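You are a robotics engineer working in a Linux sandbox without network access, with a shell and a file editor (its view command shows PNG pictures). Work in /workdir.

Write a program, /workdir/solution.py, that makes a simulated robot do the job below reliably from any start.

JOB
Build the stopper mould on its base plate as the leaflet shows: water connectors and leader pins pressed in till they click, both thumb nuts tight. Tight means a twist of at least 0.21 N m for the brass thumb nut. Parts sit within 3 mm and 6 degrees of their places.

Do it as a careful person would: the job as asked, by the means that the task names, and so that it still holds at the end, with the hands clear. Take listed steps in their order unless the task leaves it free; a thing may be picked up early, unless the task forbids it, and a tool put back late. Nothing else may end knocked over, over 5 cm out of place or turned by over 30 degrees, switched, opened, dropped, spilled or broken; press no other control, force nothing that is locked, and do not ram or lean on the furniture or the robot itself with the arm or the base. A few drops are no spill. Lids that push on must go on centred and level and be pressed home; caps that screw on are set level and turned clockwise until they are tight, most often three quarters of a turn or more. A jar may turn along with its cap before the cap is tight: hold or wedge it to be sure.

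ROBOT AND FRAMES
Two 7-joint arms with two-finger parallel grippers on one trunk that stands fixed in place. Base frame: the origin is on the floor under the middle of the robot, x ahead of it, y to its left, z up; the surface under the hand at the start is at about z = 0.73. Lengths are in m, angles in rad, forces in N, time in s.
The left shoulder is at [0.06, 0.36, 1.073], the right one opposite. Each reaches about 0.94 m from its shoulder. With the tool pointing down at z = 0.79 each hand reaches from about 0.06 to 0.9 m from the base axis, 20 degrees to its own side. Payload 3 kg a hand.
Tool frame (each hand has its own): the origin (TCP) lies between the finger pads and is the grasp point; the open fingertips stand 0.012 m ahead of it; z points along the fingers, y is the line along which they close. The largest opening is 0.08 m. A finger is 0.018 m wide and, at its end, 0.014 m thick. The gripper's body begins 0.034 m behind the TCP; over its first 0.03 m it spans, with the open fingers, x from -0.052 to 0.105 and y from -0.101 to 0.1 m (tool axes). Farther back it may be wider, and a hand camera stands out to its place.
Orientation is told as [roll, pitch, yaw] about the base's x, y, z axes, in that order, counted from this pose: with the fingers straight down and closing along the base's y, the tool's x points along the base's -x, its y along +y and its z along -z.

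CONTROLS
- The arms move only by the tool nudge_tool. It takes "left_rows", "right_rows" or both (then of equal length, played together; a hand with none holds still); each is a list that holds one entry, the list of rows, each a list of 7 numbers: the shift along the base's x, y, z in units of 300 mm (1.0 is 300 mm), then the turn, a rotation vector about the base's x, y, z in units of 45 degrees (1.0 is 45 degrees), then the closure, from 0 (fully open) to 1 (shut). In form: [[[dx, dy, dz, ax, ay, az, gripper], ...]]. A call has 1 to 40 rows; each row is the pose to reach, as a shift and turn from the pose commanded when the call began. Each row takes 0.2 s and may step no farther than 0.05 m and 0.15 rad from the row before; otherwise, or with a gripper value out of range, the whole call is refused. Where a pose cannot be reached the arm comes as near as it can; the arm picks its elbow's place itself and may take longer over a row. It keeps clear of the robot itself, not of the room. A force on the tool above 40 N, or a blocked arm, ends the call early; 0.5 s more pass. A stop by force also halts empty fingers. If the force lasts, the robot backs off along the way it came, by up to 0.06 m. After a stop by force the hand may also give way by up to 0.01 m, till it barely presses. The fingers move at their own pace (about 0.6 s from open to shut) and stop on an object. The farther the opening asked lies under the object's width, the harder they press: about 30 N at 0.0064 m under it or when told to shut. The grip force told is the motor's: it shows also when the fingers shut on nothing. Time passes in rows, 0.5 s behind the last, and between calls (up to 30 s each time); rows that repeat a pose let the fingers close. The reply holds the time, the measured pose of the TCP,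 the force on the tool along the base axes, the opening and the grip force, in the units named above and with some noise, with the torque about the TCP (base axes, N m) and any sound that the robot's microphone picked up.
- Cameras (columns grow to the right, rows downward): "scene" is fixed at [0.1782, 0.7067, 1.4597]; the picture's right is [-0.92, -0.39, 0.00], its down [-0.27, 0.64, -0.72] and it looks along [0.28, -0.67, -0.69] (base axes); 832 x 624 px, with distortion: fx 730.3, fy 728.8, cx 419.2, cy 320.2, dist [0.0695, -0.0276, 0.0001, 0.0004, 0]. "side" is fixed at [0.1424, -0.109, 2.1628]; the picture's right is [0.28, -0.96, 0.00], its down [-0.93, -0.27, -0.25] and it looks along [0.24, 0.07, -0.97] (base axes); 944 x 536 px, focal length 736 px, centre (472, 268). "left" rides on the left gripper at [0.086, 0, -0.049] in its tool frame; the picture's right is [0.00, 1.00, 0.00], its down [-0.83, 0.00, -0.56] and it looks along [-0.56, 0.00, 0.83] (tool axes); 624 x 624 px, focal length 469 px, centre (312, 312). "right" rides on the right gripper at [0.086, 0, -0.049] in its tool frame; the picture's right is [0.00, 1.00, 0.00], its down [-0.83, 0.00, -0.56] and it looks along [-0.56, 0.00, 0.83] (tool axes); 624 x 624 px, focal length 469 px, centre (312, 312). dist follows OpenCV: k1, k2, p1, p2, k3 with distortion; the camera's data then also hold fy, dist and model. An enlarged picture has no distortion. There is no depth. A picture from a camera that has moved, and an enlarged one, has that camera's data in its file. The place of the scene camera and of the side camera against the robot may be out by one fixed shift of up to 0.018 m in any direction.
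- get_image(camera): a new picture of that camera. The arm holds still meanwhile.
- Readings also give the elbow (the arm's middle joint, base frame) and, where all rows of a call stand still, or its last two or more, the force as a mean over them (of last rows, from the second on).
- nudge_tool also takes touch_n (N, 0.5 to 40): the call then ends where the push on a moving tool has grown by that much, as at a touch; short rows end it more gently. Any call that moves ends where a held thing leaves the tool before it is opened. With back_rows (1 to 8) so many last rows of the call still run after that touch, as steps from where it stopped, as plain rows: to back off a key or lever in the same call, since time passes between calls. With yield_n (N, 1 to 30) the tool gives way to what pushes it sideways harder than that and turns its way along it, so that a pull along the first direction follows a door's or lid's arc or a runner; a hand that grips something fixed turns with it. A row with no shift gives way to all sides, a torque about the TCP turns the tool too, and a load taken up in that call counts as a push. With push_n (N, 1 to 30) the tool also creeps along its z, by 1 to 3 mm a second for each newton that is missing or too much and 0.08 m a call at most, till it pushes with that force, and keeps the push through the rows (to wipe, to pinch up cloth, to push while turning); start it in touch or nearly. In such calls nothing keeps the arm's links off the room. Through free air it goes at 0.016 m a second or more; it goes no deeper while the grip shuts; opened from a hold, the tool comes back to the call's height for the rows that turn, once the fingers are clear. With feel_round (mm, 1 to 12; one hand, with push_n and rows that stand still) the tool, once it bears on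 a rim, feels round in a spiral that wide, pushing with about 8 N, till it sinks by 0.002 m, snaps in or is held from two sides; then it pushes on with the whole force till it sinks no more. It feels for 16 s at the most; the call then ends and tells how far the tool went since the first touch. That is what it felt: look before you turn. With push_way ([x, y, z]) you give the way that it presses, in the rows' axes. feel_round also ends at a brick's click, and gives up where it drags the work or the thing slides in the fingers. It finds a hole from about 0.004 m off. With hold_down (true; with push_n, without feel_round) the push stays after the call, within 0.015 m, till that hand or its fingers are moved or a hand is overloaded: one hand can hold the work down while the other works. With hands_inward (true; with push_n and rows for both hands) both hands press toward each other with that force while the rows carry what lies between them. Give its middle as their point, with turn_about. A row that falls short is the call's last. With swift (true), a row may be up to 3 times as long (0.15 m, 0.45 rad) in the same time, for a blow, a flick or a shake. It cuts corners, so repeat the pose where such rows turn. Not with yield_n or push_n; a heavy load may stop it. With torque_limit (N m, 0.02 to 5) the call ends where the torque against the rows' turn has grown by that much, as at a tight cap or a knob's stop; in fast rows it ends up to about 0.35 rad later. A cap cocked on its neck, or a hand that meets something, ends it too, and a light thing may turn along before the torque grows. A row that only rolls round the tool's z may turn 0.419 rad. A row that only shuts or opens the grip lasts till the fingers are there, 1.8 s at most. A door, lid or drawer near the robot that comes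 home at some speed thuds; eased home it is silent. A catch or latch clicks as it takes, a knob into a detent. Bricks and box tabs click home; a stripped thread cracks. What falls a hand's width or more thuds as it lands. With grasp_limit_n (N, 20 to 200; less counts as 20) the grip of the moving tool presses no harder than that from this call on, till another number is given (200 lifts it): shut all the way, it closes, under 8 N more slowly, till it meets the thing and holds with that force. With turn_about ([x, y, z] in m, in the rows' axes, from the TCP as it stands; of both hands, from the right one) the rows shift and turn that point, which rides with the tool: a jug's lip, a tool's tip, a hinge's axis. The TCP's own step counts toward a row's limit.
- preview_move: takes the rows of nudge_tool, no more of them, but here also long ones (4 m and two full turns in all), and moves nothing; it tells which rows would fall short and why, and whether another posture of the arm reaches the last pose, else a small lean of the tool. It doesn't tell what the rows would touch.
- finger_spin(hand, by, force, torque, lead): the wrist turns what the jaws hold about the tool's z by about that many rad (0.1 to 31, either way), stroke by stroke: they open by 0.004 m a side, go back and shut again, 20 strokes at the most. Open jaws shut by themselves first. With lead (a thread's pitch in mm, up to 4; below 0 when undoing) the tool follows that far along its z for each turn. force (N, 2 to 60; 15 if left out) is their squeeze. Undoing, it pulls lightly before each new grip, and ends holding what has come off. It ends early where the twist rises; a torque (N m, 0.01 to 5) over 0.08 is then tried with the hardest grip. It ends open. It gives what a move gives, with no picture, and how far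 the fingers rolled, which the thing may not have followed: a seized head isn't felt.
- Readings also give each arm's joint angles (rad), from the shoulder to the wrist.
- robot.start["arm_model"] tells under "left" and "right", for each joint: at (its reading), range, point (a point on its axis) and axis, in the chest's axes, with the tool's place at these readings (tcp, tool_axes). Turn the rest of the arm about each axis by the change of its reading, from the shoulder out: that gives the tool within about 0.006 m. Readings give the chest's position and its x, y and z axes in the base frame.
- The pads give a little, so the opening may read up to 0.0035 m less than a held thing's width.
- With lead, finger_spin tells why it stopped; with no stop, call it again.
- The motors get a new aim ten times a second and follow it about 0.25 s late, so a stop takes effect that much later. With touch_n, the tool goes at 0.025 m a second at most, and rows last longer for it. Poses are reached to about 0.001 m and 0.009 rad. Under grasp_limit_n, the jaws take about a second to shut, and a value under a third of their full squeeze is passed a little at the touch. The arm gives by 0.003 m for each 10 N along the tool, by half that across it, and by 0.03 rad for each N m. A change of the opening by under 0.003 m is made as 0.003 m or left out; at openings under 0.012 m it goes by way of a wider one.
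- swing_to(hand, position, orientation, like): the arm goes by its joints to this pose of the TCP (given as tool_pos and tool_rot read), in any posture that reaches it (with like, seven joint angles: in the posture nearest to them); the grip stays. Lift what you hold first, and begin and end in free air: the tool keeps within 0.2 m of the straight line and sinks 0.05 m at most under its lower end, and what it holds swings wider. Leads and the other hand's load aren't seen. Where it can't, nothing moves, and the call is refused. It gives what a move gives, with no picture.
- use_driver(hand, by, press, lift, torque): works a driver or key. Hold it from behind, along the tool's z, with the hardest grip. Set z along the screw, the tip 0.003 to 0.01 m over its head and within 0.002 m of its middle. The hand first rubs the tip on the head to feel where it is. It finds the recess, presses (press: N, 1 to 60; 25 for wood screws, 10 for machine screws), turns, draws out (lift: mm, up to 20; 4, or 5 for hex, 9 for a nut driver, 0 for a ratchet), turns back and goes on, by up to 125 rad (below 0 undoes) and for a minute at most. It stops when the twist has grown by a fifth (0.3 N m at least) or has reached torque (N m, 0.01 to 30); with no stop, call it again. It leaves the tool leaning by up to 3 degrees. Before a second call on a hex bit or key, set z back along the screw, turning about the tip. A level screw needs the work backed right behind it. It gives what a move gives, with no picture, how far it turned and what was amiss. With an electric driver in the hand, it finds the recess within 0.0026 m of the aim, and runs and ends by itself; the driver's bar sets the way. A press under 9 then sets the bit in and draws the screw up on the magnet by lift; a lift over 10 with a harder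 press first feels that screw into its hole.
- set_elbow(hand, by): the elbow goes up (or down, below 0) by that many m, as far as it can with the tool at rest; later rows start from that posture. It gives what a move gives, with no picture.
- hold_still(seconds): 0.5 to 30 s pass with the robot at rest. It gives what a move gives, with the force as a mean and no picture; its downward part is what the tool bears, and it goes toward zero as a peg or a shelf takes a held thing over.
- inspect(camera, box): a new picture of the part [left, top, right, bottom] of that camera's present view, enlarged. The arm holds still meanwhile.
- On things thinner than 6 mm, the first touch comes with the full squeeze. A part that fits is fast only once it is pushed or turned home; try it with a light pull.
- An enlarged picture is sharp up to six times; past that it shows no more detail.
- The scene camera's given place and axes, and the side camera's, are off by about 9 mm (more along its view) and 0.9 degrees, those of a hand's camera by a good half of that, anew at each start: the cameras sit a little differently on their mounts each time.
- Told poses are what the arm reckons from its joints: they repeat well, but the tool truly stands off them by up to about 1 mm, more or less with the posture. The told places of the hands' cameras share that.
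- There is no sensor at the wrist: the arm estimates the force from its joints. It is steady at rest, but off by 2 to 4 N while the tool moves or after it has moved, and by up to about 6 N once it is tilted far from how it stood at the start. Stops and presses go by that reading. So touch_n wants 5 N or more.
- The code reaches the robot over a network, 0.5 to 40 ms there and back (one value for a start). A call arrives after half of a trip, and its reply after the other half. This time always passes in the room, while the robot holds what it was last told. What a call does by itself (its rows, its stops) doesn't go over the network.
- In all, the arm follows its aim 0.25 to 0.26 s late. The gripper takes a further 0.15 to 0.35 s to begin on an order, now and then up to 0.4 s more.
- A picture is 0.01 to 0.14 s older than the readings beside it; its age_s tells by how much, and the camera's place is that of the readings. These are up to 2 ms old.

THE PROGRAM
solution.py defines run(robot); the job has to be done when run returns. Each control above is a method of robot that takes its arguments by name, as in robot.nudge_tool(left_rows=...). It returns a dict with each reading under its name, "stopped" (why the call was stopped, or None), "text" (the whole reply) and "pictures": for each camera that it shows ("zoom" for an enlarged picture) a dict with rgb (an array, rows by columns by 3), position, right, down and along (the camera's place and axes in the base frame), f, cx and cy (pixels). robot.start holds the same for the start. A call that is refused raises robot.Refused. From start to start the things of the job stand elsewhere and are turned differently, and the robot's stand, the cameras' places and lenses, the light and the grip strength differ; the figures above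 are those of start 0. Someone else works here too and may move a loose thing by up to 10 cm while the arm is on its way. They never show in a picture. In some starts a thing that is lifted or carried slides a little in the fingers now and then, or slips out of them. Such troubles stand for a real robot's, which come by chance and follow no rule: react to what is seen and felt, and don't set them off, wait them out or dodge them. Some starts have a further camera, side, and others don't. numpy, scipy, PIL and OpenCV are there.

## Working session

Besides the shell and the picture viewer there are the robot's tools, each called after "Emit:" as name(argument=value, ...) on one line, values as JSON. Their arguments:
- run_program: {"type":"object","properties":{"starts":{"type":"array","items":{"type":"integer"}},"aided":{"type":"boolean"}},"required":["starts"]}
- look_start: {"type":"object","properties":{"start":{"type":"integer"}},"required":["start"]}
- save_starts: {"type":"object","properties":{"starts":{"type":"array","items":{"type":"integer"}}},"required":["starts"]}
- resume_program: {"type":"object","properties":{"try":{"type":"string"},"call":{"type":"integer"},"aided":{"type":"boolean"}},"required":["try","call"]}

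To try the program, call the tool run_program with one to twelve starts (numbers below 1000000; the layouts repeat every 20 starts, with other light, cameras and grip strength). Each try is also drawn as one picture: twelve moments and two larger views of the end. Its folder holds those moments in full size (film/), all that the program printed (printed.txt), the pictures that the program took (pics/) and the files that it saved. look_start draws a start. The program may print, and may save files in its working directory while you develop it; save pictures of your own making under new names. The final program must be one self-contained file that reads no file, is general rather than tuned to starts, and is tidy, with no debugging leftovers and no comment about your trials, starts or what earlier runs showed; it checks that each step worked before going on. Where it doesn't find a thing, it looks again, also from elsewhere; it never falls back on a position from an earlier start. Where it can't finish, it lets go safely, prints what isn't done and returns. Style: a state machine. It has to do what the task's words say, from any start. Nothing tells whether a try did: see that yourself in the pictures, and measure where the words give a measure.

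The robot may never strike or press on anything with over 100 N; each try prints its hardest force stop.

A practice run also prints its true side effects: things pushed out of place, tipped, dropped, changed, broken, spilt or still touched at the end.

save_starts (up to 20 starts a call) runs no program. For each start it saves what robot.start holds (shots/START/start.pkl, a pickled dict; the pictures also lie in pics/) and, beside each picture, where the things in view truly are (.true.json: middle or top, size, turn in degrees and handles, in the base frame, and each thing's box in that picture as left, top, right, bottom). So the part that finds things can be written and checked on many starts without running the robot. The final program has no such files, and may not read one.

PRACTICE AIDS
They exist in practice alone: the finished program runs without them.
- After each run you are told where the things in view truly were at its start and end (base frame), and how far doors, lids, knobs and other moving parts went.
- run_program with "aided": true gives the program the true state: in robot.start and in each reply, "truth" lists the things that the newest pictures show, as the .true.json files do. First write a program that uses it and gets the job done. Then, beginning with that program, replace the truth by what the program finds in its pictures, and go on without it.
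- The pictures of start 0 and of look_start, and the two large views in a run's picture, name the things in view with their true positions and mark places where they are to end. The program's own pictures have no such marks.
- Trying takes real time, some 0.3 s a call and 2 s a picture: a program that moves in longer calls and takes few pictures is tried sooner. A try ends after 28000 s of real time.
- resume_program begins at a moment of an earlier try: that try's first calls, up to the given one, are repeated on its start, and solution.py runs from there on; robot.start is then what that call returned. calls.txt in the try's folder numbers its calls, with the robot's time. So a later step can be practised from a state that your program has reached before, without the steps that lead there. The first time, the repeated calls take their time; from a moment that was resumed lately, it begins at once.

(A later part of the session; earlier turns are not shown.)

```bash
cd /workdir && cat src/f_plan.py
```

```text
# ---------------------------------------------------------------- planning

LEANS = np.array([0, 15, -15, -22, 30, -30, 45]) * DEG
FINGER_ROOM = 4 * MM
TIP_ROOM = 2.7 * MM
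LEAST_ROOM = np.array([3, 0.5]) * MM
CRUISE = 0.2
SHOVE_GAP, SHOVE_STEP, SHOVE_COST = 3 * MM, 10 * MM, 0.02
ARM_BASE = Turned([(0, 105), (500, 105)])
PLATFORM_EDGE = Block((50, 1000, 75))


@dataclass(eq=False)
class Hold:
    """A way to hold a part: the tool's pose in the part's frame, the width between the pads,
    and the slack that each open finger leaves."""

    tool: np.ndarray
    width: float
    cost: float = 0.0
    slack: float = FINGER_ROOM

    @property
    def opening(self):
        return min(self.width + 2 * self.slack, WIDEST)


@dataclass(eq=False)
class Stance:
    """A hand at a part: its hold, where the part then is, and the arm's posture."""

    hand: Hand
    hold: Hold
    frame: np.ndarray
    posture: np.ndarray
    cost: float

    @property
    def tool(self):
        return self.frame @ self.hold.tool


@dataclass(eq=False)
class Station:
    """A pose of a hand from which the bench was first seen, and that view."""

    hand: Hand
    tool: np.ndarray
    view: View


def holds(thing, for_handover=False):
    """The ways to take a resting thing from above, cheapest first. Those for a handover leave its top free;
    others may take a lying thing askew or by its ends."""
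    shape, frame, grip = thing.kind.shape, thing.straightened().frame, thing.kind.grip * MM
    surface = shape.surface()
    heights = carry(frame, surface)[:, 2]
    if thing.lies:
        centre = carry(frame, Z * (shape.height - grip - FINGERTIP if for_handover else shape.height / 2))
        depth = min(FINGERTIP, centre[2] - heights.min() - TIP_ROOM)
        yaw, leans = heading(frame, 2), LEANS
        ways = [(0, x, -x / 6) for x in (0, -4, -8, -12, -17)] if for_handover else [
            (turn + skew, x, abs(x) / 5 + abs(skew) / 10 + (turn % 180 != 0))
            for turn in range(0, 360, 90 if shape.height < WIDEST else 180) for skew in range(-30, 31, 10)
            for x in ((0, 3, -3, 6, -6) if turn % 180 else (0, 6, -6, 12, -12, 19, -19, 29, -29, 38, -38))]
    else:
        centre, depth = np.r_[thing.middle[:2], heights.max() - grip / 2], grip / 2
        yaw, leans = heading(frame), LEANS[:-1]
        ways = [(0, 0, 0)] if isinstance(shape, Turned) else [
            (turn, x, abs(x) / 12) for turn, half in zip((0, 90), shape.half) for x in (0, 12, -12, 25, -25, 40, -40)
            if abs(x) * MM < 0.65 * half]
    tilted = isinstance(shape, Block) and gap(frame, thing.frame)[1] > 4 * DEG
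    lifts = np.arange(0, grip - 4 * MM, 2.5 * MM) if tilted else [0.0]
    found = []
    for (turn, x, cost), lean, lift in itertools.product(ways, leans, lifts):
        rise = lift + 9 * MM * abs(np.sin(lean)) - depth * (1 - np.cos(lean))
        tool = (inverse(frame) @ shift(*centre) @ spin(Z, yaw + turn * DEG)
                @ tool_down((x * MM, 0, rise), 0, lean) @ shift(z=depth - FINGERTIP))
        between = carry(inverse(tool), surface)
        between = between[between[:, 2] < FINGERTIP]
        inner, outer = (between[np.abs(between[:, 0]) < reach * MM, 1] for reach in (7, 11))
        if len(inner) and np.ptp(outer) - np.ptp(inner) < 3 * MM and np.ptp(outer) < WIDEST - 2 * FINGER_ROOM:
            tool = tool @ shift(y=(outer.max() + outer.min()) / 2)
            cost += lift / MM + np.arccos(min(-(thing.frame @ tool)[2, 2], 1)) / (12 * DEG)
            found += [Hold(tool, np.ptp(outer), cost), Hold(tool, np.ptp(outer), cost + 3, FINGER_ROOM / 2)]
    return sorted(found, key=lambda hold: hold.cost)


def shoves(thing, way):
    """The ways to set shut fingers behind a thing so as to push it along a way, cheapest first."""
    surface, across = carry(thing.frame, thing.kind.shape.surface()), np.cross(Z, way)
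    fingers = hand_boxes(0)[len(BODY_BOXES):]

    def touch(tool):
        """How far the fingers go till they meet the thing."""
        ends = (carry(inverse(tool), surface)[:, None, None] - fingers) / (way @ tool[:3, :3] + 1e-9)
        enter, leave = ends.min(axis=2).max(axis=2), ends.max(axis=2).min(axis=2)
        return enter[enter < leave].min(initial=np.inf)

    heights = np.arange(surface[:, 2].min() + TIP_ROOM, surface[:, 2].max() - 3 * MM, max(np.ptp(surface[:, 2]) / 6, 3 * MM))
    ways = [(abs(side) * 3 + abs(lean) / (25 * DEG) + (turn % 3 > 0) + rank / 2, side, lean, turn, height)
            for side in (0, 0.5, -0.5, 1, -1) for lean in LEANS for turn in range(12) for rank, height in enumerate(heights)]
    for cost, side, lean, turn, height in sorted(ways):
        tool = tool_down(thing.middle + across * side * np.ptp(surface @ across) / 2, np.arctan2(*way[1::-1]) + turn * np.pi / 6, lean)
        tool = shift(z=height - lowest_corners(tool, 0)[1]) @ tool
        reach, overhangs = touch(tool), tool[:3, 2] @ way < -0.4
        if touch(shift(z=3 * MM) @ tool) < reach + 6 * MM:
            yield Hold(inverse(thing.frame) @ shift(*way * (reach - SHOVE_GAP * (not overhangs))) @ tool, 0.0, cost, 0.0)


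def twins(kind, frame):
    """The poses in which a resting part would look the same."""
    thing = Thing(kind, frame)
    if thing.lies:
        return [frame, thing.turned(rotation(Z * np.pi)).frame] if kind.shape.reversible else [frame]
    count = 2 if isinstance(kind.shape, Block) else 18
    return [frame @ spin(Z, 2 * np.pi * i / count) for i in range(count)]


def room(tool, opening, cloud):
    """How far the hand's body and its fingers keep from a cloud of points."""
    boxes = hand_boxes(opening).astype(np.float32)
    local = carry(inverse(tool), cloud).astype(np.float32)
    local = local[np.all((local > [-0.08, -0.12, -0.3]) & (local < [0.13, 0.12, 0.03]), axis=1)]
    beyond = np.maximum(np.abs(local[:, None] - boxes.mean(axis=1)) - np.ptp(boxes, axis=1) / 2, 0)
    distances = np.sqrt(np.einsum("pbk,pbk->pb", beyond, beyond).min(axis=0, initial=1))
    return distances[:len(BODY_BOXES)].min(), distances[len(BODY_BOXES):].min()


def meeting_turn(kind, giving, taking):
    """The turn about a part's axis that gives a second hand's hold most room beside the first, or None."""
    giver = np.vstack([Block((high - low) / MM).surface() + (low + high) / 2 - Z * abs(high - low) / 2
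                       for low, high in np.sort(hand_boxes(giving.width), axis=1)])
    giver = carry(giving.tool, giver)
    turns = [spin(Z, angle * DEG) for angle in range(0, 360, 180 if isinstance(kind.shape, Block) else 90)]
    rooms = np.array([room(turn @ taking.tool, taking.opening, giver) for turn in turns])
    merits = np.where((rooms > [6 * MM, MM]).all(axis=1), rooms[:, 0], 0)
    return turns[merits.argmax()] if merits.any() else None


class Site:
    """What is known of the bench: the assembly, the loose things and the clutter."""

    def __init__(self, base):
        self.base = base
        self.level = base[2, 3] - BASE_PLATE.shape.height
        self.slab = Thing(BASE_PLATE, base @ Assembly.SLAB[1])
        self.built, self.things, self.leads, self.blanks, self.phantoms = [], [], [], [], []
        self.clutter = np.zeros((0, 3))
        self.setbacks, self.stations = [], []
        self.area = None

    @property
    def assembly(self):
        return Assembly([(step.kind.shape, step.place) for step in self.built])

    def mould(self, step=None):
        """The assembly as (shape, pose): as it stands, or as it will when a step comes up."""
        steps = self.built if step is None else STEPS[:STEPS.index(step)]
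        members = Assembly([(each.kind.shape, each.place) for each in steps]).members
        return [(shape, self.base @ frame) for shape, frame in members]

    def solids(self, *without, step=None):
        """Everything whose shape is known, as (shape, pose)."""
        return self.mould(step) + [(thing.kind.shape, thing.frame) for thing in self.things if thing not in without]

    def step_for(self, kind):
        return next(step for step in STEPS[len(self.built):] if step.kind is kind)

    @property
    def known(self):
        """Everything whose place is known, as things."""
        posts = [Thing(Kind("post", shape), self.base @ frame) for shape, frame in Assembly.POSTS]
        return [self.slab, *posts, *(Thing(step.kind, self.base @ step.place) for step in self.built), *self.things]

    def lacks(self, kind):
        """How many things of a kind are not accounted for."""
        return kind.count - sum(each.kind is kind for each in (*self.built, *self.things))

    @property
    def missing(self):
        return [kind for kind in PARTS if self.lacks(kind)]

    def wants(self, thing):
        """Whether a thing is one of the missing ones, and not a known one seen as something else."""
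        return self.lacks(thing.kind) > 0 and not any(
            other.encloses(thing.middle, 2 * MM) or other.kind is thing.kind and thing.encloses(other.middle, 2 * MM)
            for other in self.known + [phantom for phantom in self.phantoms if phantom.kind is thing.kind])

    def trust(self, thing):
        """How far a sighting counts: less where it lies under what the first survey found to be clutter."""
        over = self.clutter[self.clutter[:, 2] > thing.top + 10 * MM, :2]
        return 0.6 if self.area is not None and np.any(np.linalg.norm(over - thing.middle[:2], axis=1) < 6 * MM) else 1.0

    def admit(self, thing):
        if self.wants(thing):
            self.things.append(thing)
            self.clutter = self.clutter[~thing.encloses(self.clutter, 16 * MM)]

    def doubt(self, thing):
        """Makes a thing a lead, the first to be followed up."""
        self.things.remove(thing)
        self.leads.append(Thing(thing.kind, thing.frame, 1.0))

    def update(self, views, upset, earlier=()):
        """Takes in wide views. What they no longer bear out, and where missing things may be, become leads.
        Given earlier views from the same places, missing things are looked for where something has changed."""
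        for thing in [thing for thing in self.things if thing.kind in PARTS]:
            others = solids_near(self.solids(thing), thing.middle)
            corners = carry(thing.frame, thing.kind.shape.corners(0))
            clear = nearest_views([view for view in views if view.shows(corners, others).mean() > 0.7], thing.middle)
            if clear and graded(thing.kind, thing.frame, clear, others).score < PLAUSIBLE:
                self.doubt(thing)
        if not self.missing:
            return
        fresh = [view.since(before) for view, before in zip(views, earlier)] or views
        overview = Overview([view.apart_from(self.solids()) for view in fresh] if upset else fresh, self.level, self.area)
        dev_masks(overview.views)  # DEV
        kinds = [kind for kind in (*PARTS, PIN_RACK, LONG_RACK) if self.lacks(kind)]
        blocks = [lead for kind in kinds if isinstance(kind.shape, Block)
                  for lead in overview.leads(kind, self.known, upset and kind in PARTS)]
        for lead in sorted(blocks, key=by_score, reverse=True):
            if lead.score > (SURE if not upset or lead.kind not in PARTS else 1):
                self.admit(lead)
        for rack, pocket in itertools.product([thing for thing in self.things if thing.kind is PIN_RACK], PIN_POCKETS):
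            pin = settle(Thing(EJECTOR_PIN, rack.frame @ pocket), views, 2 * MM, [(rack.kind.shape, rack.frame)])
            if pin.score > PLAUSIBLE:
                self.admit(pin)
            elif pin.score > FAINT:
                self.leads.append(Thing(EJECTOR_PIN, pin.frame, SURE))
        self.leads += blocks + [lead for kind in kinds if isinstance(kind.shape, Turned) and self.lacks(kind)
                                for lead in overview.leads(kind, self.known, upset)]

    def next_leads(self):
        """Takes the likeliest lead off the list, with the others at that spot. Spots that drew a blank come later."""
        self.leads = sorted((lead for lead in self.leads if self.wants(lead)),
                            key=lambda lead: -lead.score * self.trust(lead) * 0.6 ** sum(map(lead.matches, self.blanks)))
        same = [lead for lead in self.leads if lead.matches(self.leads[0])]
        self.leads = [lead for lead in self.leads if lead not in same]
        return same[:3]

    def base_in(self, view, step, frame):
        """The base plate's pose as one view has it; the step's part at its pose is in the way."""
        ways = freedoms([(X, MM), (Y, MM), (Z, 0.5 * MM)], [(Z, 0.003)])
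        return fit(self.assembly, self.base, [view], ways, 2 * MM, [(step.kind.shape, frame)],
                   carry(self.base, step.place[:3, 3]))

    def seating(self, step, view):
        """The step's part as a view shows it on its guides, and its height above its place."""
        shape = step.kind.shape
        base = self.base_in(view, step, self.base @ step.place)
        others = [(member, base @ frame) for member, frame in self.assembly.members]
        seat = base @ step.place

        def merit(frame):
            return support(shape, frame, [view], 0.5 * MM, others)[0] - 0.05 * (frame[2, 3] - seat[2, 3] > 2 * MM)

        ways = freedoms([(X, 0.3 * MM), (Y, 0.3 * MM), (Z, MM)], [(X, 0.02), (Y, 0.02), (Z, 0.01)])
        found = max((fit(shape, seat @ shift(z=rise * MM), [view], ways, 2 * MM, others)
                     for rise in range(0, int(step.mouth - step.z) + 3, 3)), key=merit)
        dev_view("check", view, [(shape, found)], f"score {merit(found):.2f} shift {(found[:3, 3] - seat[:3, 3]) * 1e3} tilt {gap(found, seat)[1] / DEG:.1f} base {(seat - self.base @ step.place)[:3, 3] * 1e3}", others)  # DEV
        frame = faced(Thing(step.kind, found), [view], others).frame
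        return Thing(step.kind, self.base @ inverse(base) @ frame, merit(frame)), found[2, 3] - seat[2, 3]

    def add_clutter(self, points):
        """Takes in points seen on other things, with the columns under them."""
        cell = 8 * MM
        columns = [points[points[:, 2] > self.level + drop] - Z * drop for drop in np.arange(0, 0.1, cell)]
        self.clutter = np.unique(np.rint(np.vstack([self.clutter, *columns]) / cell), axis=0) * cell

    @contextlib.contextmanager
    def risking(self, hand, tool):
        """Notes a hand's pose as a setback, unless what is done there goes well."""
        self.setbacks.append((hand, tool))
        yield
        self.setbacks.pop()

    def penalty(self, hand, tool):
        """What speaks against a hand's pose, after troubles at that spot."""
        gaps = [gap(tool, failed) for each, failed in self.setbacks if each is hand]
        return sum(1.5 + 3 * (angle < 0.25) for distance, angle in gaps if distance < 0.03)

    def cloud(self, *without, step=None):
        solids = self.solids(*without, step=step)
        return np.vstack([self.clutter] + [carry(frame, shape.surface()) for shape, frame in solids])

    def cruise(self, start, end, hang=0.0):
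< truncated lines 290-313 >
...return np.array(found) - found[0]

    def free_spots(self, thing, avoid=None):
        """Roomy poses among the parts for a thing, the best first, and if asked well away from another."""
        shape, straight = thing.kind.shape, thing.straightened().frame
        foot = np.r_[thing.middle[:2], carry(straight, shape.corners(0))[:, 2].min()]
        spots = np.array(list(itertools.product(*map(np.arange, self.area.min(axis=0), self.area.max(axis=0), (0.015, 0.015)))))
        limits = np.array([cv2.pointPolygonTest(self.area, spot, True) for spot in spots]) - shape.half.max() / 2
        if avoid is not None:
            limits = np.minimum(limits, np.linalg.norm(spots - avoid.middle[:2], axis=1) - 0.15)
        spots, limits = spots[limits > 0], limits[limits > 0]
        taken = cKDTree(np.unique(self.cloud(thing)[:, :2].round(2), axis=0))
        options = []
        for yaw in np.arange(8 if thing.lies else 4 if thing.has_heading else 1) * np.pi / 4:
            turned = spin(Z, yaw) @ shift(*-foot) @ straight
            covered = np.unique(carry(turned, shape.surface())[:, :2].round(2), axis=0)
            space = np.minimum(taken.query(spots[:, None] + covered)[0].min(axis=1, initial=0.05), limits + 0.01)
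            merits = (space - 0.06 * np.linalg.norm(spots - thing.middle[:2], axis=1)
                      - 0.12 * np.maximum(self.base[0, 3] - 0.05 - spots[:, 0], 0))
            chosen = []
            for i in np.argsort(-merits):
                if space[i] > 0.01 and len(chosen) < 4 and all(np.linalg.norm(spots[i] - spots[k]) > 0.05 for k in chosen):
                    chosen.append(i)
            options += [(merits[i], shift(*spots[i], self.level) @ turned) for i in chosen]
        return [frame for _, frame in sorted(options, key=lambda option: -option[0])]


class Planner:
    """Chooses hands, holds and postures that keep clear of everything on the site."""

    def __init__(self, site, hands):
        self.site, self.hands, self.accessible = site, hands, []
        self.body = np.vstack([carry(shift(*hand.arm.points[0, :2], 0.7), ARM_BASE.surface()[::15]) for hand in hands]
                              + [carry(shift(0.1, 0, 0.7), PLATFORM_EDGE.surface()[::9])])

    def is_clear(self, tool, opening, cloud):
        """Whether the hand keeps off the bench and off a cloud of points."""
        return (np.all(lowest_corners(tool, opening) - self.site.level > LEAST_ROOM)
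                and np.all(room(tool, opening, cloud) > LEAST_ROOM))

    def stances(self, kind, hold, frame, cloud, rises=(0.0,), alike=True):
        """For each hand the best stance at a part, if need be some way above its pose."""
        cloud = np.vstack([cloud, self.body])
        cloud = cloud[np.linalg.norm(cloud[:, :2] - frame[:2, 3], axis=1) < 0.24]
        best = {}
        for twin in twins(kind, frame) if alike else [frame]:
            rise = next((rise for rise in rises if self.is_clear(shift(z=rise) @ twin @ hold.tool, hold.opening, cloud)), None)
            if rise is None:
                continue
            tool = shift(z=rise) @ twin @ hold.tool
            body, fingers = room(tool, hold.opening, cloud)
            cost = rise / (10 * MM) + 2 * max(1 - body / (15 * MM), 0) + 3 * max(1 - fingers / (5 * MM), 0)
            for hand in self.hands:
                if hand in best and best[hand].cost <= cost:
                    continue
                posture = hand.arm.solve(tool)
                if (posture is None or hand.arm.room(posture, cloud) < 0.015
                        or hand.arm.follow(raised(tool, self.site.level + CRUISE + 0.04), posture) is None):
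                    continue
                total = cost + 2 * hand.arm.strain(posture) + self.site.penalty(hand, tool)
                if hand not in best or total < best[hand].cost:
                    best[hand] = Stance(hand, hold, shift(z=rise) @ twin, posture, total)
        return best

    def placings(self, step, hold, cloud):
        """The stances that bring a part to its place, or so far onto its guides that it slides down them."""
        rises = np.arange(0, step.mouth - step.z - 6 if step.finish == "lay" else 0, 2) * MM
        return self.stances(step.kind, hold, self.site.base @ step.place, cloud, rises if len(rises) else (0.0,))

    def direct(self, thing, step, cloud):
        """The stances for taking an upright part and placing it with the same hand."""
        best, lowest = None, np.inf
        for hold in holds(thing):
            if hold.cost + 1.5 > lowest:
                break
            takings = self.stances(thing.kind, hold, thing.frame, cloud)
            placings = self.placings(step, hold, cloud) if takings else {}
            for hand in takings.keys() & placings.keys():
                cost = hold.cost + takings[hand].cost + placings[hand].cost
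                if cost < lowest:
                    best, lowest = (takings[hand], placings[hand]), cost
        return best, lowest

    def via_handover(self, thing, step, cloud):
        """The stances for taking a part with one hand and placing it with the other."""
        best, lowest, placings = None, np.inf, {}
        upright = [hold for hold in holds(Thing(thing.kind, pose())) if hold.tool[2, 2] < -0.999]
        for hold in holds(thing, True):
            if hold.cost + 1.5 > lowest:
                break
            for taking in self.stances(thing.kind, hold, thing.frame, cloud).values():
                other = next((other for other in upright if meeting_turn(thing.kind, hold, other) is not None), None)
                if other is not None and other not in placings:
                    placings[other] = self.placings(step, other, cloud)
                for placing in placings.get(other, {}).values():
                    cost = 1 + hold.cost + other.cost + taking.cost + placing.cost
                    if placing.hand is not taking.hand and cost < lowest:
                        best, lowest = (taking, placing), cost
        return best, lowest

    def meeting(self, giver, giving, taker, taking):
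        """The pose of a part at which two hands hold it with ease; their tools are given in its frame."""
        apart = unit(giving[:3, 2] - taking[:3, 2])
        options = []
        for roll in np.arange(12) * np.pi / 6:
            frame = (shift(0.45, 0, self.site.level + 0.28) @ spin(Y, roll)
                     @ pose(align(apart, -giver.sign * Y)) @ shift(*-giving[:3, 3]))
            tools = frame @ giving, frame @ taking
            postures = [hand.arm.solve(tool) if tool[2, 2] < 0.1 else None for hand, tool in zip((giver, taker), tools)]
            if all(posture is not None for posture in postures):
                options.append((giver.arm.strain(postures[0]) + taker.arm.strain(postures[1]), frame))
        if not options:
            raise Trouble("the hands cannot meet")
        return min(options, key=lambda option: option[0])[1]

    def plan(self, thing, without=None):
        """The stances for taking and for placing a thing when its turn comes, or None, and their cost."""
        step = self.site.step_for(thing.kind)
        cloud = self.site.cloud(without or thing, step=step)
        return self.direct(thing, step, cloud) if thing.stands else self.via_handover(thing, step, cloud)

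    def resting(self, thing, hold, hand, avoid=None):
        """The stance that sets a held thing down on a free spot where it is easy to take again."""
        cloud, options = self.site.cloud(thing), []
        for frame in self.site.free_spots(thing, avoid):
            stance = self.stances(thing.kind, hold, frame, cloud).get(hand)
            again, cost = self.plan(Thing(thing.kind, frame), thing) if stance else (None, None)
            options += [(stance.cost + cost, stance)] if again else []
            if len(options) == 4:
                break
        return min(options, key=lambda option: option[0])[1] if options else None

    def inward(self, thing, stance):
        """A round part that drops near the bench's edge may roll off it, so it is kept low till it is beside the mould.

        Returns the tool's poses for that; none where the part is safe or the way is not clear."""
        site, hand, shape = self.site, stance.hand, thing.kind.shape
        ahead, across = site.base[:2, 3] - thing.middle[:2]
        if isinstance(shape, Block) or ahead < 0.05 or site.slab.encloses(thing.middle * [1, 1, 0] + Z * site.level, MM):
            return []
        side = hand.sign if abs(across) < 0.1 else -np.sign(across)
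        way = np.array([ahead, across + side * max(abs(across), 0.24), 0])
        cloud = np.vstack([site.cloud(thing), self.body])
        cloud = cloud[np.linalg.norm((cloud - thing.middle - way / 2)[:, :2], axis=1) < np.linalg.norm(way) / 2 + 0.15]
        swept = np.vstack([cloud - way * share for share in np.linspace(0, 1, 20)])
        under = swept[np.linalg.norm((swept - thing.middle)[:, :2], axis=1) < shape.half.max() + 0.02, 2]
        for rise in np.arange(under.max(initial=site.level + 0.028) + 0.012 - site.level, 0.12, 0.01):
            tools = [shift(*way * share + Z * rise) @ stance.tool for share in (0, 0.5, 1)]
            if min(room(tools[0], stance.hold.width, swept)) > 0.012:
                postures = [hand.arm.follow(tool, stance.posture) for tool in tools]
                return tools[::2] if all(posture is not None and hand.arm.strain(posture) < 3 for posture in postures) else []
        return []

    def takings(self, thing, cloud):
        """A few of the best stances for taking a thing anyhow."""
        found = []
        for hold in holds(thing):
            if len(found) >= 3 and hold.cost + 1 > found[2].cost + found[2].hold.cost:
                break
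            found += self.stances(thing.kind, hold, thing.frame, cloud).values()
            found.sort(key=lambda stance: stance.cost + stance.hold.cost)
        return found[:3]

    def aside(self, thing, avoid=None):
        """The stances for moving a thing to a better spot, or None."""
        for taking in self.takings(thing, self.site.cloud(thing)):
            placing = self.resting(thing, taking.hold, taking.hand, avoid)
            if placing is not None:
                return taking, placing
        return None

    def shoving(self, thing):
        """The stance of shut fingers behind a thing, and the way to push it further into the open; or None.

        Clutter is mapped on the safe side, so next to the thing the fingers may feel their way into some of it."""
        site, best, highest = self.site, None, 0.0
        yaw = heading(thing.frame, 2 if isinstance(thing.kind.shape, Turned) else 0)
        cloud = np.vstack([site.cloud(thing), self.body])
        giving = np.zeros((len(cloud), 1))
        giving[:len(site.clutter), 0] = thing.encloses(site.clutter, 0.06)
        near = np.linalg.norm((cloud - thing.middle)[:, :2], axis=1) < 0.35
        for give, turn in itertools.product(np.arange(4 if giving.any() else 1) * 6 * MM, range(16)):
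            way = spin(Z, yaw + turn * np.pi / 8)[:3, 0]
            merits = site.gains(thing, way) - 0.05 * (turn % 4 > 0) - give / (50 * MM)
            options = self.pushes(thing, way, merits, (cloud - giving * way * give)[near], highest)
            for merit, stance, distance in itertools.islice(options, 8):
                if merit > highest:
                    best, highest = (stance, way * (distance + SHOVE_GAP)), merit
        return best

    def pushes(self, thing, way, merits, cloud, least):
        """Clear runs for pushing a thing along a way, as (merit, stance, distance). Each step has its merit."""
        for hold in shoves(thing, way) if merits.max() > least else ():
            worths = merits - SHOVE_COST * hold.cost
            if worths.max() < least:
                break
            tools = [shift(*way * SHOVE_STEP * i) @ thing.frame @ hold.tool for i in range(worths.argmax() + 1)]
            worths = worths[:len(list(itertools.takewhile(lambda tool: self.is_clear(tool, 0.0, cloud), tools)))]
            if worths.max(initial=0) > least:
                for stance in self.stances(thing.kind, hold, thing.frame, cloud, alike=False).values():
                    if stance.hand.arm.follow(tools[worths.argmax()], stance.posture) is not None:
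                        yield worths.max() - SHOVE_COST * stance.cost, stance, worths.argmax() * SHOVE_STEP

    def tapping(self, thing, step):
        """The best stance from which shut fingers press on the high end of a plate cocked on its guides, or None."""
        shape, cloud = thing.kind.shape, self.site.cloud()
        spots = np.array([(x, y, 0) for x in np.linspace(-1, 1, 7) for y in (-1, 0, 1)]) * (shape.half - 9 * MM) + Z * shape.height
        heights = carry(thing.frame, spots)[:, 2]
        found = []
        for spot, height in itertools.compress(zip(spots, heights), heights > heights.mean()):
            for quarter, lean in itertools.product(range(4), LEANS[LEANS >= 0]):
                tool = tool_down(spot + Z * 9 * MM * np.sin(lean), quarter * np.pi / 2, lean) @ shift(z=-FINGERTIP)
                cost = (heights.max() - height) / MM + abs(spot[1]) / (10 * MM) + lean / (12 * DEG)
                found += self.stances(thing.kind, Hold(tool, 0.0, cost, 0.0), self.site.base @ step.place, cloud, alike=False).values()
        return min(found, key=lambda stance: stance.cost + stance.hold.cost, default=None)

    def foresight(self):
        """A part that the growing mould would shut in, with the stances for moving it away; or None."""
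        site = self.site
        parts = [thing for thing in site.things if thing.kind in PARTS]
        for thing in parts:
            step = site.step_for(thing.kind)
            if step is STEPS[len(site.built)] or thing in self.accessible or not site.slab.encloses(thing.middle, 0.12):
                continue
            if self.takings(thing, site.cloud(*parts, step=step)):
                self.accessible.append(thing)
            elif stances := self.aside(thing):
                return thing, stances
        return None

    def clearing(self, things):
        """What to move first so that one of these things can be put in: itself, or a part in its way.

        Returns that thing and its stances, or None."""
        for thing in things:
            stances = self.aside(thing)
            if stances is not None:
                return thing, stances
        pairs = [(np.linalg.norm(carry(other.frame, other.kind.shape.surface()) - thing.middle, axis=1).min(), thing, other)
                 for thing in things for other in self.site.things
                 if other is not thing and other.kind in PARTS and other.kind is not EJECTOR_PIN]
        for distance, thing, other in sorted(pairs, key=lambda pair: pair[0]):
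            stances = self.aside(other, thing) if distance < 0.12 else None
            if stances is not None:
                return other, stances
        return None
```

```bash
cd /workdir && sed -n 286,316p src/f_plan.py
```

```text
        solids = self.solids(*without, step=step)
        return np.vstack([self.clutter] + [carry(frame, shape.surface()) for shape, frame in solids])

    def cruise(self, start, end, hang=0.0):
        """The height at which the tool passes over everything between two poses."""
        cloud = self.cloud()
        a, way = start[:2, 3], end[:2, 3] - start[:2, 3]
        along = np.clip((cloud[:, :2] - a) @ way / (way @ way + 1e-9), 0, 1)
        near = np.linalg.norm(cloud[:, :2] - a - along[:, None] * way, axis=1) < 0.16
        return max(cloud[near, 2].max(initial=0) + 0.05 + hang, self.level + CRUISE)

    def gains(self, thing, way):
        """How much more in the open a thing would be after each step for which it can be pushed along a way."""
        surface, cloud = carry(thing.frame, thing.kind.shape.surface()), self.cloud(thing)
        cloud = cloud[cloud[:, 2] > surface[:, 2].min() + 3 * MM]
        wanted = np.interp(cloud[:, 2] - surface[:, 2].min(), (0.02, 0.05), (0.04, 0.12))
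        clutter, others = cKDTree(self.clutter), [other for other in self.known if other is not thing]
        found, limits = [], None
        for moved in np.arange(17) * SHOVE_STEP:
            points, middle = surface + way * moved, thing.middle + way * moved
            margins = np.array([clutter.query(points)[0].min() - 4 * MM, middle[0] - self.base[0, 3] + 0.12,
                                cv2.pointPolygonTest(self.area, middle[:2], True) + 0.03,
                                -sum(other.encloses(points, -1.5 * MM).sum() for other in others)])
            limits = np.minimum(margins, 0) - MM if limits is None else limits
            if np.any(margins < limits):
                break
            found.append(np.min(np.linalg.norm((cloud - middle)[:, :2], axis=1) / wanted, initial=1) - moved)
        return np.array(found) - found[0]

    def free_spots(self, thing, avoid=None):
        """Roomy poses among the parts for a thing, the best first, and if asked well away from another."""
```

```bash
cd /workdir && sed -n 1,290p src/g_build.py
```

```text
# ---------------------------------------------------------------- the job

LOOKOUTS = ((0.36, 0.08), (0.36, -0.15), (0.36, 0.3), (0.55, 0.08), (0.55, -0.15), (0.25, 0.08))
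CALIBRATION_VIEWS = (((-0.03, 0.06), 0, (25, 15)), ((0.03, -0.06), 0, (-10, 5, 20)), ((0, 0.02), 70, (10, 0)),
                     ((0, -0.03), -90, (-5, 5)), ((0, 0.03), -90, (30, 20)), ((0.02, 0), -165, (15, 5)))
SURVEY_STATIONS = ((0.06, 0.12, 10), (0.06, 0.38, 10), (-0.14, 0.38, 20), (-0.14, 0.12, 20))
CLOSE_VIEWS = (((50, 25, 0), (15, 0)), ((-50, -25, 110, -110), (15, 0)), ((0, 20, -20), (-10, 40)))
LOOK_GAP = 0.07
HOVER_GAP = 0.014
ASIDE_AIMS = np.array([(0, 0), (1.3, 0), (-1.3, 0), (0, 1.3), (0, -1.3), (2.6, 0), (-2.6, 0)])
FREE_RUN_ENDS = {"lay": 0.0, "press": 7.5 * MM, "screw": 11.5 * MM}
PRESS_STEP = 2.5 * MM
PRESS_FORCE = 30
SEATED = 2.8 * MM
NUT_GRIP = 6.5 * MM
PITCH = 1.5 * MM
TWIST, LEAST_TWIST = 0.3, 0.24
RUNNING_SQUEEZE, TIGHTENING_SQUEEZE = 15, 45
ATTEMPTS = 10


class Builder:
    """The state machine. Each state is a method that returns the next one."""

    def __init__(self, robot):
        self.robot = robot
        self.hands = [Hand(robot, side) for side in ("left", "right")]
        self.site = self.planner = None
        self.thing = self.taking = self.placing = None
        self.carrier = self.held = self.rest = None
        self.moving_aside = self.over_place = self.fast = False
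        self.last_seen = self.left_to_go = None
        self.attempts = self.choices = self.misses = self.surveys = 0
        self.further_looks, self.candidates = [self.survey], []

    def run(self, state):
        while state is not None:
            try:
                checkpoint(self, state)  # DEV
                state = state()
            except (Trouble, self.robot.Refused) as trouble:
                print(f"{state.__name__}: {trouble}")
                state = self.recover

    @property
    def step(self):
        return STEPS[len(self.site.built)]

    # ------------------------------------------------------------ getting about

    def other(self, hand):
        return self.hands[hand is self.hands[0]]

    def park(self, hand):
        if gap(hand.aim, hand.home)[0] > 0.01:
            if self.site is not None:
                self.rise(hand, self.site.cruise(hand.aim, hand.home))
            hand.swing(hand.home)

    def rise(self, hand, height):
        if hand.aim[2, 3] < height - 0.01:
            hand.move(raised(hand.aim, height))

    def travel(self, hand, goal, posture=None, hang=0.0):
        """Goes up, across and comes to rest above a goal."""
        self.park(self.other(hand))
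        height = self.site.cruise(hand.aim, goal, hang)
        self.rise(hand, height)
        hand.swing(raised(goal, height), posture)

    def glance(self, hand, tools, *zoom):
        """A picture from the first of some poses that the arm reaches with ease, or None."""
        if hand.opening < WIDEST:
            hand.grip(WIDEST)
        for tool in tools:
            posture = hand.arm.solve(tool)
            if posture is not None and hand.arm.strain(posture) < 2.5:
                try:
                    hand.swing(tool, posture)
                    return hand.look(*zoom)
                except Trouble as trouble:
                    print(trouble)
        return None

    def close_views(self, thing):
        """Enlarged pictures of a thing from above whatever stands near: from two sides, or three if it went astray."""
        hand = self.hand_at(thing.middle)
        views = []
        for yaws, leans in CLOSE_VIEWS[:2 if self.site.area is None else 3]:
            tools = [looking_at(thing.middle, distance, yaw * DEG, lean * DEG)
                     for yaw in yaws for lean in leans for distance in (0.3, 0.35, 0.4, 0.45)]
            views.append(self.glance(hand, (tool for tool in tools if tool[2, 3] > self.site.cruise(hand.aim, tool) - 0.01),
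                                     thing.middle, thing.kind.shape.half.max() + 0.025))
        return [view for view in views if view]

    def hand_at(self, point):
        """The hand on a point's side, raised and with the other one out of its way."""
        hand = self.hands[int(point[1] < min(self.site.base[1, 3], 0.1))]
        self.park(self.other(hand))
        self.rise(hand, self.site.level + CRUISE)
        return hand

    def glance_down(self, hand, x, y, height, lean=20):
        return self.glance(hand, [camera_at(np.array([x, y, height]), 0, (lean + more) * DEG)
                                  for more in (0, -10, 10, -20)])

    # ------------------------------------------------------------ states: finding things

    def locate_base(self):
        """Finds the base plate and, from it, how each camera sits on its hand."""
        base = None
        for x, y in LOOKOUTS:
            hand = self.hands[y < 0]
            self.park(self.other(hand))
            view = self.glance_down(hand, x, y, 1.2 - 0.03 * self.attempts)
            base = view and find_ports(view, 0.746)
            if base is not None:
                break
        else:
            raise Trouble("the base plate is not to be seen")
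        middle = carry(base, Y * Assembly.SLAB[1][1, 3])
        views = {}
        for hand in self.hands:
            self.park(self.other(hand))
            found = [self.glance(hand, [looking_at(middle + [x, y * hand.sign, 0], 0.31 + 0.02 * self.attempts,
                                                   yaw * hand.sign * DEG, lean * DEG) for lean in leans])
                     for (x, y), yaw, leans in CALIBRATION_VIEWS]
            views[hand] = [view for view in found if view]
        result = calibrate(views, base)
        if result is None:
            raise Trouble("too few pictures show the base plate clearly")
        self.site = Site(result[0])
        self.last_seen = self.site.slab.middle
        self.planner = Planner(self.site, self.hands)
        for hand, mount in result[1].items():
            hand.mount = mount
        return self.survey

    def survey(self):
        """Looks over the whole bench, and maps the parts and whatever else stands there."""
        site = self.site
        x, y = site.base[:2, 3] + 0.06 * min(self.surveys, 1) * np.array([np.cos(self.surveys), np.sin(2 * self.surveys)])
        pairs = []
        for hand in sorted(self.hands, key=lambda each: gap(each.aim, each.home)[0] < 0.01):
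            self.park(self.other(hand))
            self.rise(hand, site.level + CRUISE)
            for dx, dy, lean in SURVEY_STATIONS:
                pair = [self.glance_down(hand, x + dx + step, y + (dy + step) * hand.sign, site.level + 0.36, lean)
                        for step in (0, 0.04)]
                pairs.append([view for view in pair if view])
                if self.surveys == 0 and pair[1]:
                    site.stations.append(Station(hand, hand.aim, pair[1]))
        site.update(sum(pairs, []), upset=self.surveys > 0)
        if self.surveys == 0:
            for pair in pairs:
                if len(pair) == 2:
                    site.add_clutter(relief(*pair, site.level, site.solids()))
        self.surveys += 1
        return self.examine

    def revisit(self, stations):
        """Takes pictures of the first survey again, to see what has changed."""
        seen = []
        for station in sorted(stations, key=lambda each: (gap(each.hand.aim, each.hand.home)[0] < 0.01, each.hand.side)):
            self.park(self.other(station.hand))
            self.rise(station.hand, self.site.level + CRUISE)
            view = self.glance(station.hand, [station.tool])
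            seen += [(view, station.view)] if view else []
        if seen:
            views, earlier = zip(*seen)
            self.site.update(views, True, earlier)
        return self.examine

    def search(self):
        """Looks again around the place where something was moved or went amiss."""
        self.further_looks, self.candidates = [self.search_wide, self.survey], []
        spot = np.r_[self.last_seen[:2], self.site.level]
        return self.revisit(sorted(self.site.stations, key=lambda each: np.linalg.norm(
            each.view.project(spot) - each.view.centre + [0, 60]))[:3])

    def search_wide(self):
        return self.revisit(self.site.stations)

    def examine(self):
        """Follows up the leads with close pictures, till all parts are found or only poor leads are left."""
        site, poor = self.site, []
        while leads := site.next_leads():
            if poor.count(leads[0].kind) < 3 + self.attempts / 2:
                others = solids_near(site.solids(), leads[0].middle)
                views = [view.apart_from(others) for view in self.close_views(leads[0])]
                thing = locate(leads, views, others, site.level)
                thing.score *= site.trust(thing) * (1 if len(views) > 1 else 0.8)
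                dev_view("exam", views[0], [(thing.kind.shape, thing.frame)], f"{thing.kind.name} lead {leads[0].score:.2f} score {thing.score:.2f} at {thing.middle * 1e3} rise {thing.frame[2, 2]:.2f} moved {(thing.middle - leads[0].middle) * 1e3}") if views else None  # DEV
                if thing.score > CLEAR:
                    site.admit(thing)
                else:
                    poor.append(thing.kind)
                    self.candidates.append(thing)
                    site.blanks += leads[:1] * int(thing.score < PLAUSIBLE)
        needed = SURE if self.further_looks else max(SURE - 0.04 * (self.attempts + 1), PLAUSIBLE)
        for thing in sorted(self.candidates, key=by_score, reverse=True):
            if thing.score > needed:
                site.admit(thing)
        if site.area is None:
            site.area = cv2.convexHull(np.vstack([thing.footprint() for thing in site.known]))[:, 0]
        dev_survey(self, None)  # DEV
        return self.further_looks.pop(0) if site.missing and self.further_looks else self.choose

    # ------------------------------------------------------------ states: getting hold of a part

    def choose(self):
        """Chooses the part for the next step and how to handle it."""
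        self.choices += 1
        if len(self.site.built) == len(STEPS) or self.choices > 2 * ATTEMPTS:
            return self.finish
        things = [thing for thing in self.site.things if thing.kind is self.step.kind]
        if not things:
            raise Trouble(f"no {self.step.kind.name} is to be seen")
        (stances, _), self.thing = min(((self.planner.plan(thing), thing) for thing in things),
                                       key=lambda option: option[0][1])
        early = self.planner.foresight() if self.attempts < ATTEMPTS / 2 else None
        self.moving_aside = early is not None or stances is None
        if self.moving_aside:
            self.thing, stances = early or self.planner.clearing(things) or (self.thing, None)
        self.last_seen = self.thing.middle
        if stances is None:
            return self.shove
        self.taking, self.placing = stances
        return self.take

    def shove(self):
        """Pushes a part that the fingers cannot get round along the bench."""
        thing = self.thing
        stance, way = self.planner.shoving(thing) or (None, None)
        if stance is None:
            self.site.doubt(thing)
            raise Trouble(f"there is no way to take the {thing.kind.name}")
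        hand, above = stance.hand, shift(z=LOOK_GAP) @ stance.tool
        with self.site.risking(hand, stance.tool):
            self.travel(hand, above, stance.posture)
            hand.opening = 0.0
            hand.move(above)
            self.site.doubt(thing)
            hand.move(stance.tool, stride=5 * MM, touch_n=8)
            hand.move(shift(*way) @ stance.tool, stride=5 * MM, touch_n=15)
        hand.move(shift(*LOOK_GAP * Z - SHOVE_GAP * unit(way)) @ hand.aim, stride=0.01)
        self.last_seen = thing.middle + way
        return self.search

    def sight(self, hand):
        """Looks at the chosen part from close by, and returns how its pose is to be corrected."""
        thing = self.thing
        view = hand.look(thing.middle, thing.kind.shape.half.max() + 0.015) if thing.lies else hand.look()
        others = solids_near(self.site.solids(thing), thing.middle)
        seen = faced(settle_around(thing, [view], others), [view], others)
        dev_view("take", view, [(thing.kind.shape, seen.frame)], f"score {seen.score:.2f} edges {support(thing.kind.shape, seen.frame, [view], 0.6 * MM, others, True)[0]:.2f} moved {(seen.middle - thing.middle) * 1e3} turn {gap(seen.frame, thing.frame)[1] / DEG:.1f}")  # DEV
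        needed = PLAUSIBLE if gap(seen.frame, thing.frame)[0] < 2.5 * MM else SURE
        if support(thing.kind.shape, seen.frame, [view], 0.6 * MM, others, even=True)[0] < needed:
            self.site.doubt(thing)
            raise Trouble(f"the {thing.kind.name} is not where it was")
        return seen.frame @ inverse(thing.frame)

    def take(self):
        """Looks at the part from close by, grips it and lifts it."""
        thing, stance = self.thing, self.taking
        hand, above, inward = stance.hand, shift(z=LOOK_GAP) @ stance.tool, self.planner.inward(thing, stance)
        with self.site.risking(hand, stance.tool):
            self.travel(hand, above, stance.posture)
            hand.opening = stance.hold.opening + 0.02 * (stance.hold.opening < WIDEST - 0.02)
            hand.move(above)
        change = self.sight(hand)
        thing.frame, tool = change @ thing.frame, change @ stance.tool
        if np.greater(gap(tool, stance.tool), (5 * MM, 8 * DEG)).any():
            return self.choose
        hand.opening = stance.hold.opening
        with self.site.risking(hand, tool):
            hand.move(shift(z=LOOK_GAP - 0.01) @ tool)
            self.site.doubt(thing)
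            hand.move(tool, stride=5 * MM, touch_n=8)
            hand.grip(0)
            if hand.width < 2 * MM and thing.score < SURE:
                self.site.phantoms.append(thing)
            self.check_grip(hand, stance.hold)
            self.held, self.rest = inverse(hand.tool) @ change @ stance.frame, change @ stance.frame
            hand.move(shift(z=0.03) @ hand.aim, stride=5 * MM, touch_n=20)
        self.carrier = hand
        for tool in inward:
            hand.move(change @ tool, stride=0.02)
```

```bash
cd /workdir && sed -n 290,550p src/g_build.py
```

```text
            hand.move(change @ tool, stride=0.02)
        self.check_grip(hand, stance.hold)
        return self.set_aside if self.moving_aside else self.carry_over if thing.stands else self.hand_over

    def check_grip(self, hand, hold):
        """A part taken askew, to be moved aside, may straighten between the pads."""
        least = 4 * MM if self.moving_aside and self.thing.lies else hold.width - 4.5 * MM
        if not least < hand.width < hold.width + 2 * MM:
            raise Trouble(f"the {hand.side} hand does not hold the {self.thing.kind.name} as it should")

    @property
    def hang(self):
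        """How far the held part may reach below the tool."""
        return np.linalg.norm(carry(self.held, self.thing.kind.shape.corners(0)) * [0.3, 0.3, 1], axis=1).max()

    def find_held(self, views, others=()):
        """Finds how the part sits in the fingers, and returns its pose."""
        tool, shape = self.carrier.tool, self.thing.kind.shape
        found = find_in_fingers(shape, tool @ self.held, tool, views, others)
        if found is None:
            raise Trouble(f"the {self.thing.kind.name} is not to be made out between the fingers")
        self.held = inverse(tool) @ found
        return found

    def release(self, hold):
        """Lets go and draws the fingers up."""
        hand, self.carrier = self.carrier, None
        self.site.leads.clear()
        hand.grip(hand.width + 2 * hold.slack + MM)
        hand.move(shift(z=LOOK_GAP) @ hand.aim, stride=0.01)

    def set_aside(self):
        """Sets the part down on a free spot."""
        hand, thing = self.carrier, Thing(self.thing.kind, self.rest)
        stance = self.placing if self.moving_aside else self.planner.resting(
            thing, Hold(inverse(self.held), hand.width), hand)
        if stance is None:
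            raise Trouble(f"there is no room to set the {thing.kind.name} down")
        self.travel(hand, stance.tool, stance.posture, self.hang)
        self.last_seen, self.over_place = stance.frame[:3, 3], False
        hand.move(shift(z=0.04) @ stance.tool)
        hand.glide(stance.tool, stride=2 * MM, touch_n=6)
        self.check_grip(hand, stance.hold)
        self.release(stance.hold)
        self.site.things.append(Thing(thing.kind, stance.frame, SURE))
        return self.search

    def hand_over(self):
        """Passes a part that did not stand upright to the other hand, which takes it by its top."""
        giver, taker, hold = self.carrier, self.placing.hand, self.placing.hold
        turn = meeting_turn(self.thing.kind, self.taking.hold, hold)
        meeting = self.planner.meeting(giver, inverse(self.held), taker, turn @ hold.tool)
        self.travel(giver, meeting @ inverse(self.held), hang=self.hang)
        self.check_grip(giver, self.taking.hold)
        taker.opening = hold.opening + 4 * MM
        taker.swing(meeting @ turn @ hold.tool @ shift(z=-0.15))
        taker.move(taker.aim @ shift(z=0.1))
        frame = self.find_held([taker.look(), giver.look()]) @ turn
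        taker.move(frame @ hold.tool @ shift(z=-0.035))
        taker.move(frame @ hold.tool, stride=4 * MM, touch_n=8)
        taker.grip(0)
        self.check_grip(taker, hold)
        self.carrier, self.held, self.rest = taker, inverse(taker.tool) @ frame, pose()
        giver.grip(self.taking.hold.opening + 4 * MM)
        giver.move(giver.aim @ shift(z=-0.12))
        self.check_grip(taker, hold)
        return self.carry_over

    # ------------------------------------------------------------ states: putting a part in

    def hover(self, tool):
        """The pose above a placing one at which the part is a little over what guides it."""
        mouth = self.site.base[2, 3] + self.step.mouth * MM
        return shift(z=mouth + HOVER_GAP - (tool @ self.held)[2, 3]) @ tool

    def carry_over(self):
        """Brings the part over its place."""
        hand, stance = self.carrier, self.placing
        hover = self.hover(stance.tool)
        self.travel(hand, hover, stance.posture, self.hang + 0.03)
        self.over_place = True
        if not hand.glide(hover, stride=5 * MM, touch_n=8):
            hand.back_off(Z * 0.02)
        self.check_grip(hand, stance.hold)
        return self.insert

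    def insert(self):
        """Lines the part up by sight and lowers it. After a miss it aims a little to one side."""
        site, step, hand, stance = self.site, self.step, self.carrier, self.placing
        view = hand.look()
        tall = [(shape, frame) for shape, frame in site.mould() if shape.height > 0.06]
        found = self.find_held([view], tall)
        if np.greater(gap(inverse(self.held), stance.hold.tool), (4 * MM, 4 * DEG)).any():
            stance = self.planner.placings(step, Hold(inverse(self.held), stance.hold.width), site.cloud()).get(hand)
            if stance is None:
                return self.set_aside
            self.placing = stance
            if gap(stance.tool, hand.aim)[1] > 15 * DEG:
                return self.carry_over
        base = site.base if isinstance(step.kind.shape, Block) else site.base_in(view, step, found)
        aside = spin(Z, heading(hand.aim))[:3, :2] @ ASIDE_AIMS[self.misses % len(ASIDE_AIMS)] * MM
        goal = shift(*aside) @ base @ inverse(site.base) @ stance.frame @ inverse(self.held)
        hand.move(self.hover(goal))
        hand.glide(shift(z=FREE_RUN_ENDS[step.finish] - MM) @ goal, stride=3 * MM, touch_n=10)
        self.check_grip(hand, stance.hold)
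        self.left_to_go = hand.tool[2, 3] - goal[2, 3]
        print(f"    short {self.left_to_go * 1e3:.1f}")  # DEV
        if self.left_to_go < FREE_RUN_ENDS[step.finish] + 2 * MM:
            return self.press if step.finish == "press" else self.let_go
        self.misses += 1
        hand.move(self.hover(hand.aim), stride=5 * MM)
        if self.misses % len(ASIDE_AIMS) == 0:
            raise Trouble(f"the {step.kind.name} does not go in")
        return self.insert

    def press(self):
        """Presses the part in till it clicks. The arm's give makes the force; its sideways give is made up for."""
        hand = self.carrier
        start, idle = hand.tool[:3, 3], hand.force[2]
        inward = unit((hand.arm.points[0] - start) * [1, 1, 0])
        for _ in range(10):
            stray = (hand.tool[:3, 3] - start) * [1, 1, 0]
            hand.glide(shift(*PRESS_STEP * (0.15 * inward - Z) - stray) @ hand.aim, stride=MM, pause=2)
            self.fast = self.fast or hand.heard("snap", "click")
            print(f"    press {(hand.tool[:3, 3] - start) * 1e3} F={hand.force}")  # DEV
            if hand.reply["stopped"] or hand.force[2] - idle > (10 if self.fast else PRESS_FORCE):
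                break
        hand.ease()
        return self.let_go

    def let_go(self):
        self.release(self.placing.hold)
        return self.check

    def screw(self):
        """Runs the nut down its rod till it has taken the twist twice, with the fingertips just above the leader pins."""
        hand, shape = self.placing.hand, self.step.kind.shape
        home = carry(self.site.base @ self.step.place, Z * (shape.height + FINGERTIP - NUT_GRIP))

        def above(height, like):
            return tool_down(home + Z * height, heading(like @ DOWNWARD))

        if np.linalg.norm((hand.aim[:3, 3] - home)[:2]) > 0.01:
            self.travel(hand, above(0, self.placing.tool), self.placing.posture)
        hand.opening = 2 * shape.half[0] + 3 * FINGER_ROOM
        hand.move(above(0.04, hand.aim))
        stops, twist = 0, max(TWIST - 0.02 * self.attempts, LEAST_TWIST)
        for _ in range(12):
            hand.move(above(self.left_to_go, hand.aim), stride=5 * MM, touch_n=8)
            angle = np.clip(2 * np.pi * self.left_to_go / PITCH + 2, 5, 16)
            squeeze = RUNNING_SQUEEZE if self.left_to_go and not stops else TIGHTENING_SQUEEZE
            rolled = hand.twirl(angle, squeeze, twist, PITCH)
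            self.left_to_go = max(self.left_to_go - PITCH * rolled / (2 * np.pi), 0)
            stops += "twist" in (hand.reply["stopped"] or "")
            self.fast = stops == 2
            if self.fast:
                break
        else:
            raise Trouble("the thumb nut does not come tight")
        hand.move(shift(z=LOOK_GAP) @ hand.aim)
        return self.check

    def tap(self):
        """Presses down the high end of a plate that is cocked on its guides."""
        stance, hand = self.placing, self.placing.hand
        above = shift(z=self.left_to_go + 0.03) @ stance.tool
        self.travel(hand, above, stance.posture)
        hand.opening = 0.0
        hand.move(above)
        hand.glide(shift(z=-8 * MM) @ stance.tool, stride=4 * MM, touch_n=20)
        self.site.setbacks.append((hand, stance.tool))
        hand.back_off(Z * LOOK_GAP)
        return self.check

    def seating(self, highest):
        """The part at its place and its height above it, from another side too if the first look leaves doubt."""
        site, step, hand = self.site, self.step, self.placing.hand
        found, height = site.seating(step, hand.look())
        for yaw in (40, -40):
            if found.score < SURE or height > highest or not found.stands:
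                self.rise(hand, site.level + CRUISE)
                target = carry(site.base @ step.place, Z * step.kind.shape.half)
                view = self.glance(hand, [looking_at(target, 0.26, yaw * DEG, lean * DEG) for lean in (-10, 5)])
                if view is not None:
                    found, height = max((found, height), site.seating(step, view), key=lambda option: option[0].score)
        return found, height

    def check(self):
        """Sees whether the part sits at its place. One that is pressed must have clicked, a nut must have come tight."""
        site, step = self.site, self.step
        clicked, loose = step.finish == "press" and self.fast, step.finish != "lay" and not self.fast
        self.over_place = self.fast = False
        found, height = self.seating(SEATED + loose * FREE_RUN_ENDS[step.finish])
        self.last_seen = found.middle
        if found.score < PLAUSIBLE:
            raise Trouble(f"the {step.kind.name} is not at its place")
        if clicked or found.stands and height < SEATED and not loose:
            site.built.append(step)
            site.setbacks.clear()
            self.attempts = self.choices = self.misses = 0
            return self.choose
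        started = step.finish == "screw" and height < SEATED + FREE_RUN_ENDS["screw"]
        self.attempts += not (started and loose)
        if self.attempts > ATTEMPTS:
            return self.finish
        self.left_to_go = max(height, 0)
        if started:
            self.over_place = True
            return self.screw
        cocked = isinstance(step.kind.shape, Block) and SEATED < height < (step.mouth - step.z - 6) * MM
        if cocked and self.attempts <= ATTEMPTS / 2 and (stance := self.planner.tapping(found, step)):
            self.placing, self.over_place = stance, True
            return self.tap
        print(f"check: the {step.kind.name} " + (f"is not home, at {height / MM:.0f} mm" if found.stands else "is upside down"))
        site.things.append(Thing(step.kind, found.straightened().frame, found.score))
        return self.choose if step.finish == "press" else self.search

    # ------------------------------------------------------------ states: trouble and the end

    def recover(self):
        """Frees the hands after a trouble, and goes on from what they then hold."""
        self.attempts += 1
        if self.attempts > ATTEMPTS:
            return self.finish
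        if self.site is None:
            return self.locate_base
        if self.carrier is not None:
            self.carrier.grip(0)
            if self.carrier.width < 2 * MM:
                self.last_seen, self.carrier = self.carrier.tool[:3, 3], None
        for hand in self.hands:
            if hand is not self.carrier:
                hand.withdraw()
        if self.carrier is None:
            return self.check if self.over_place else self.search
        if self.moving_aside or self.attempts % 2 == 0:
            return self.set_aside
        return self.carry_over if self.carrier is self.placing.hand else self.hand_over

    def finish(self):
        """Puts down what is still held, takes the hands away and tells how far the job got."""
        if self.carrier is not None:
            with contextlib.suppress(Trouble, self.robot.Refused):
                self.set_aside()
        for hand in sorted(self.hands, key=lambda each: each.tool[2, 3]):
            with contextlib.suppress(Trouble, self.robot.Refused):
                if hand is self.carrier:
                    hand.withdraw()
                self.park(hand)
        undone = STEPS[len(self.site.built) if self.site else 0:]
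        print("Not done: " + ", ".join(step.kind.name for step in undone) if undone else "The mould is built.")
        return None


def run(robot):
    builder = Builder(robot)
    builder.run(builder.locate_base)
```

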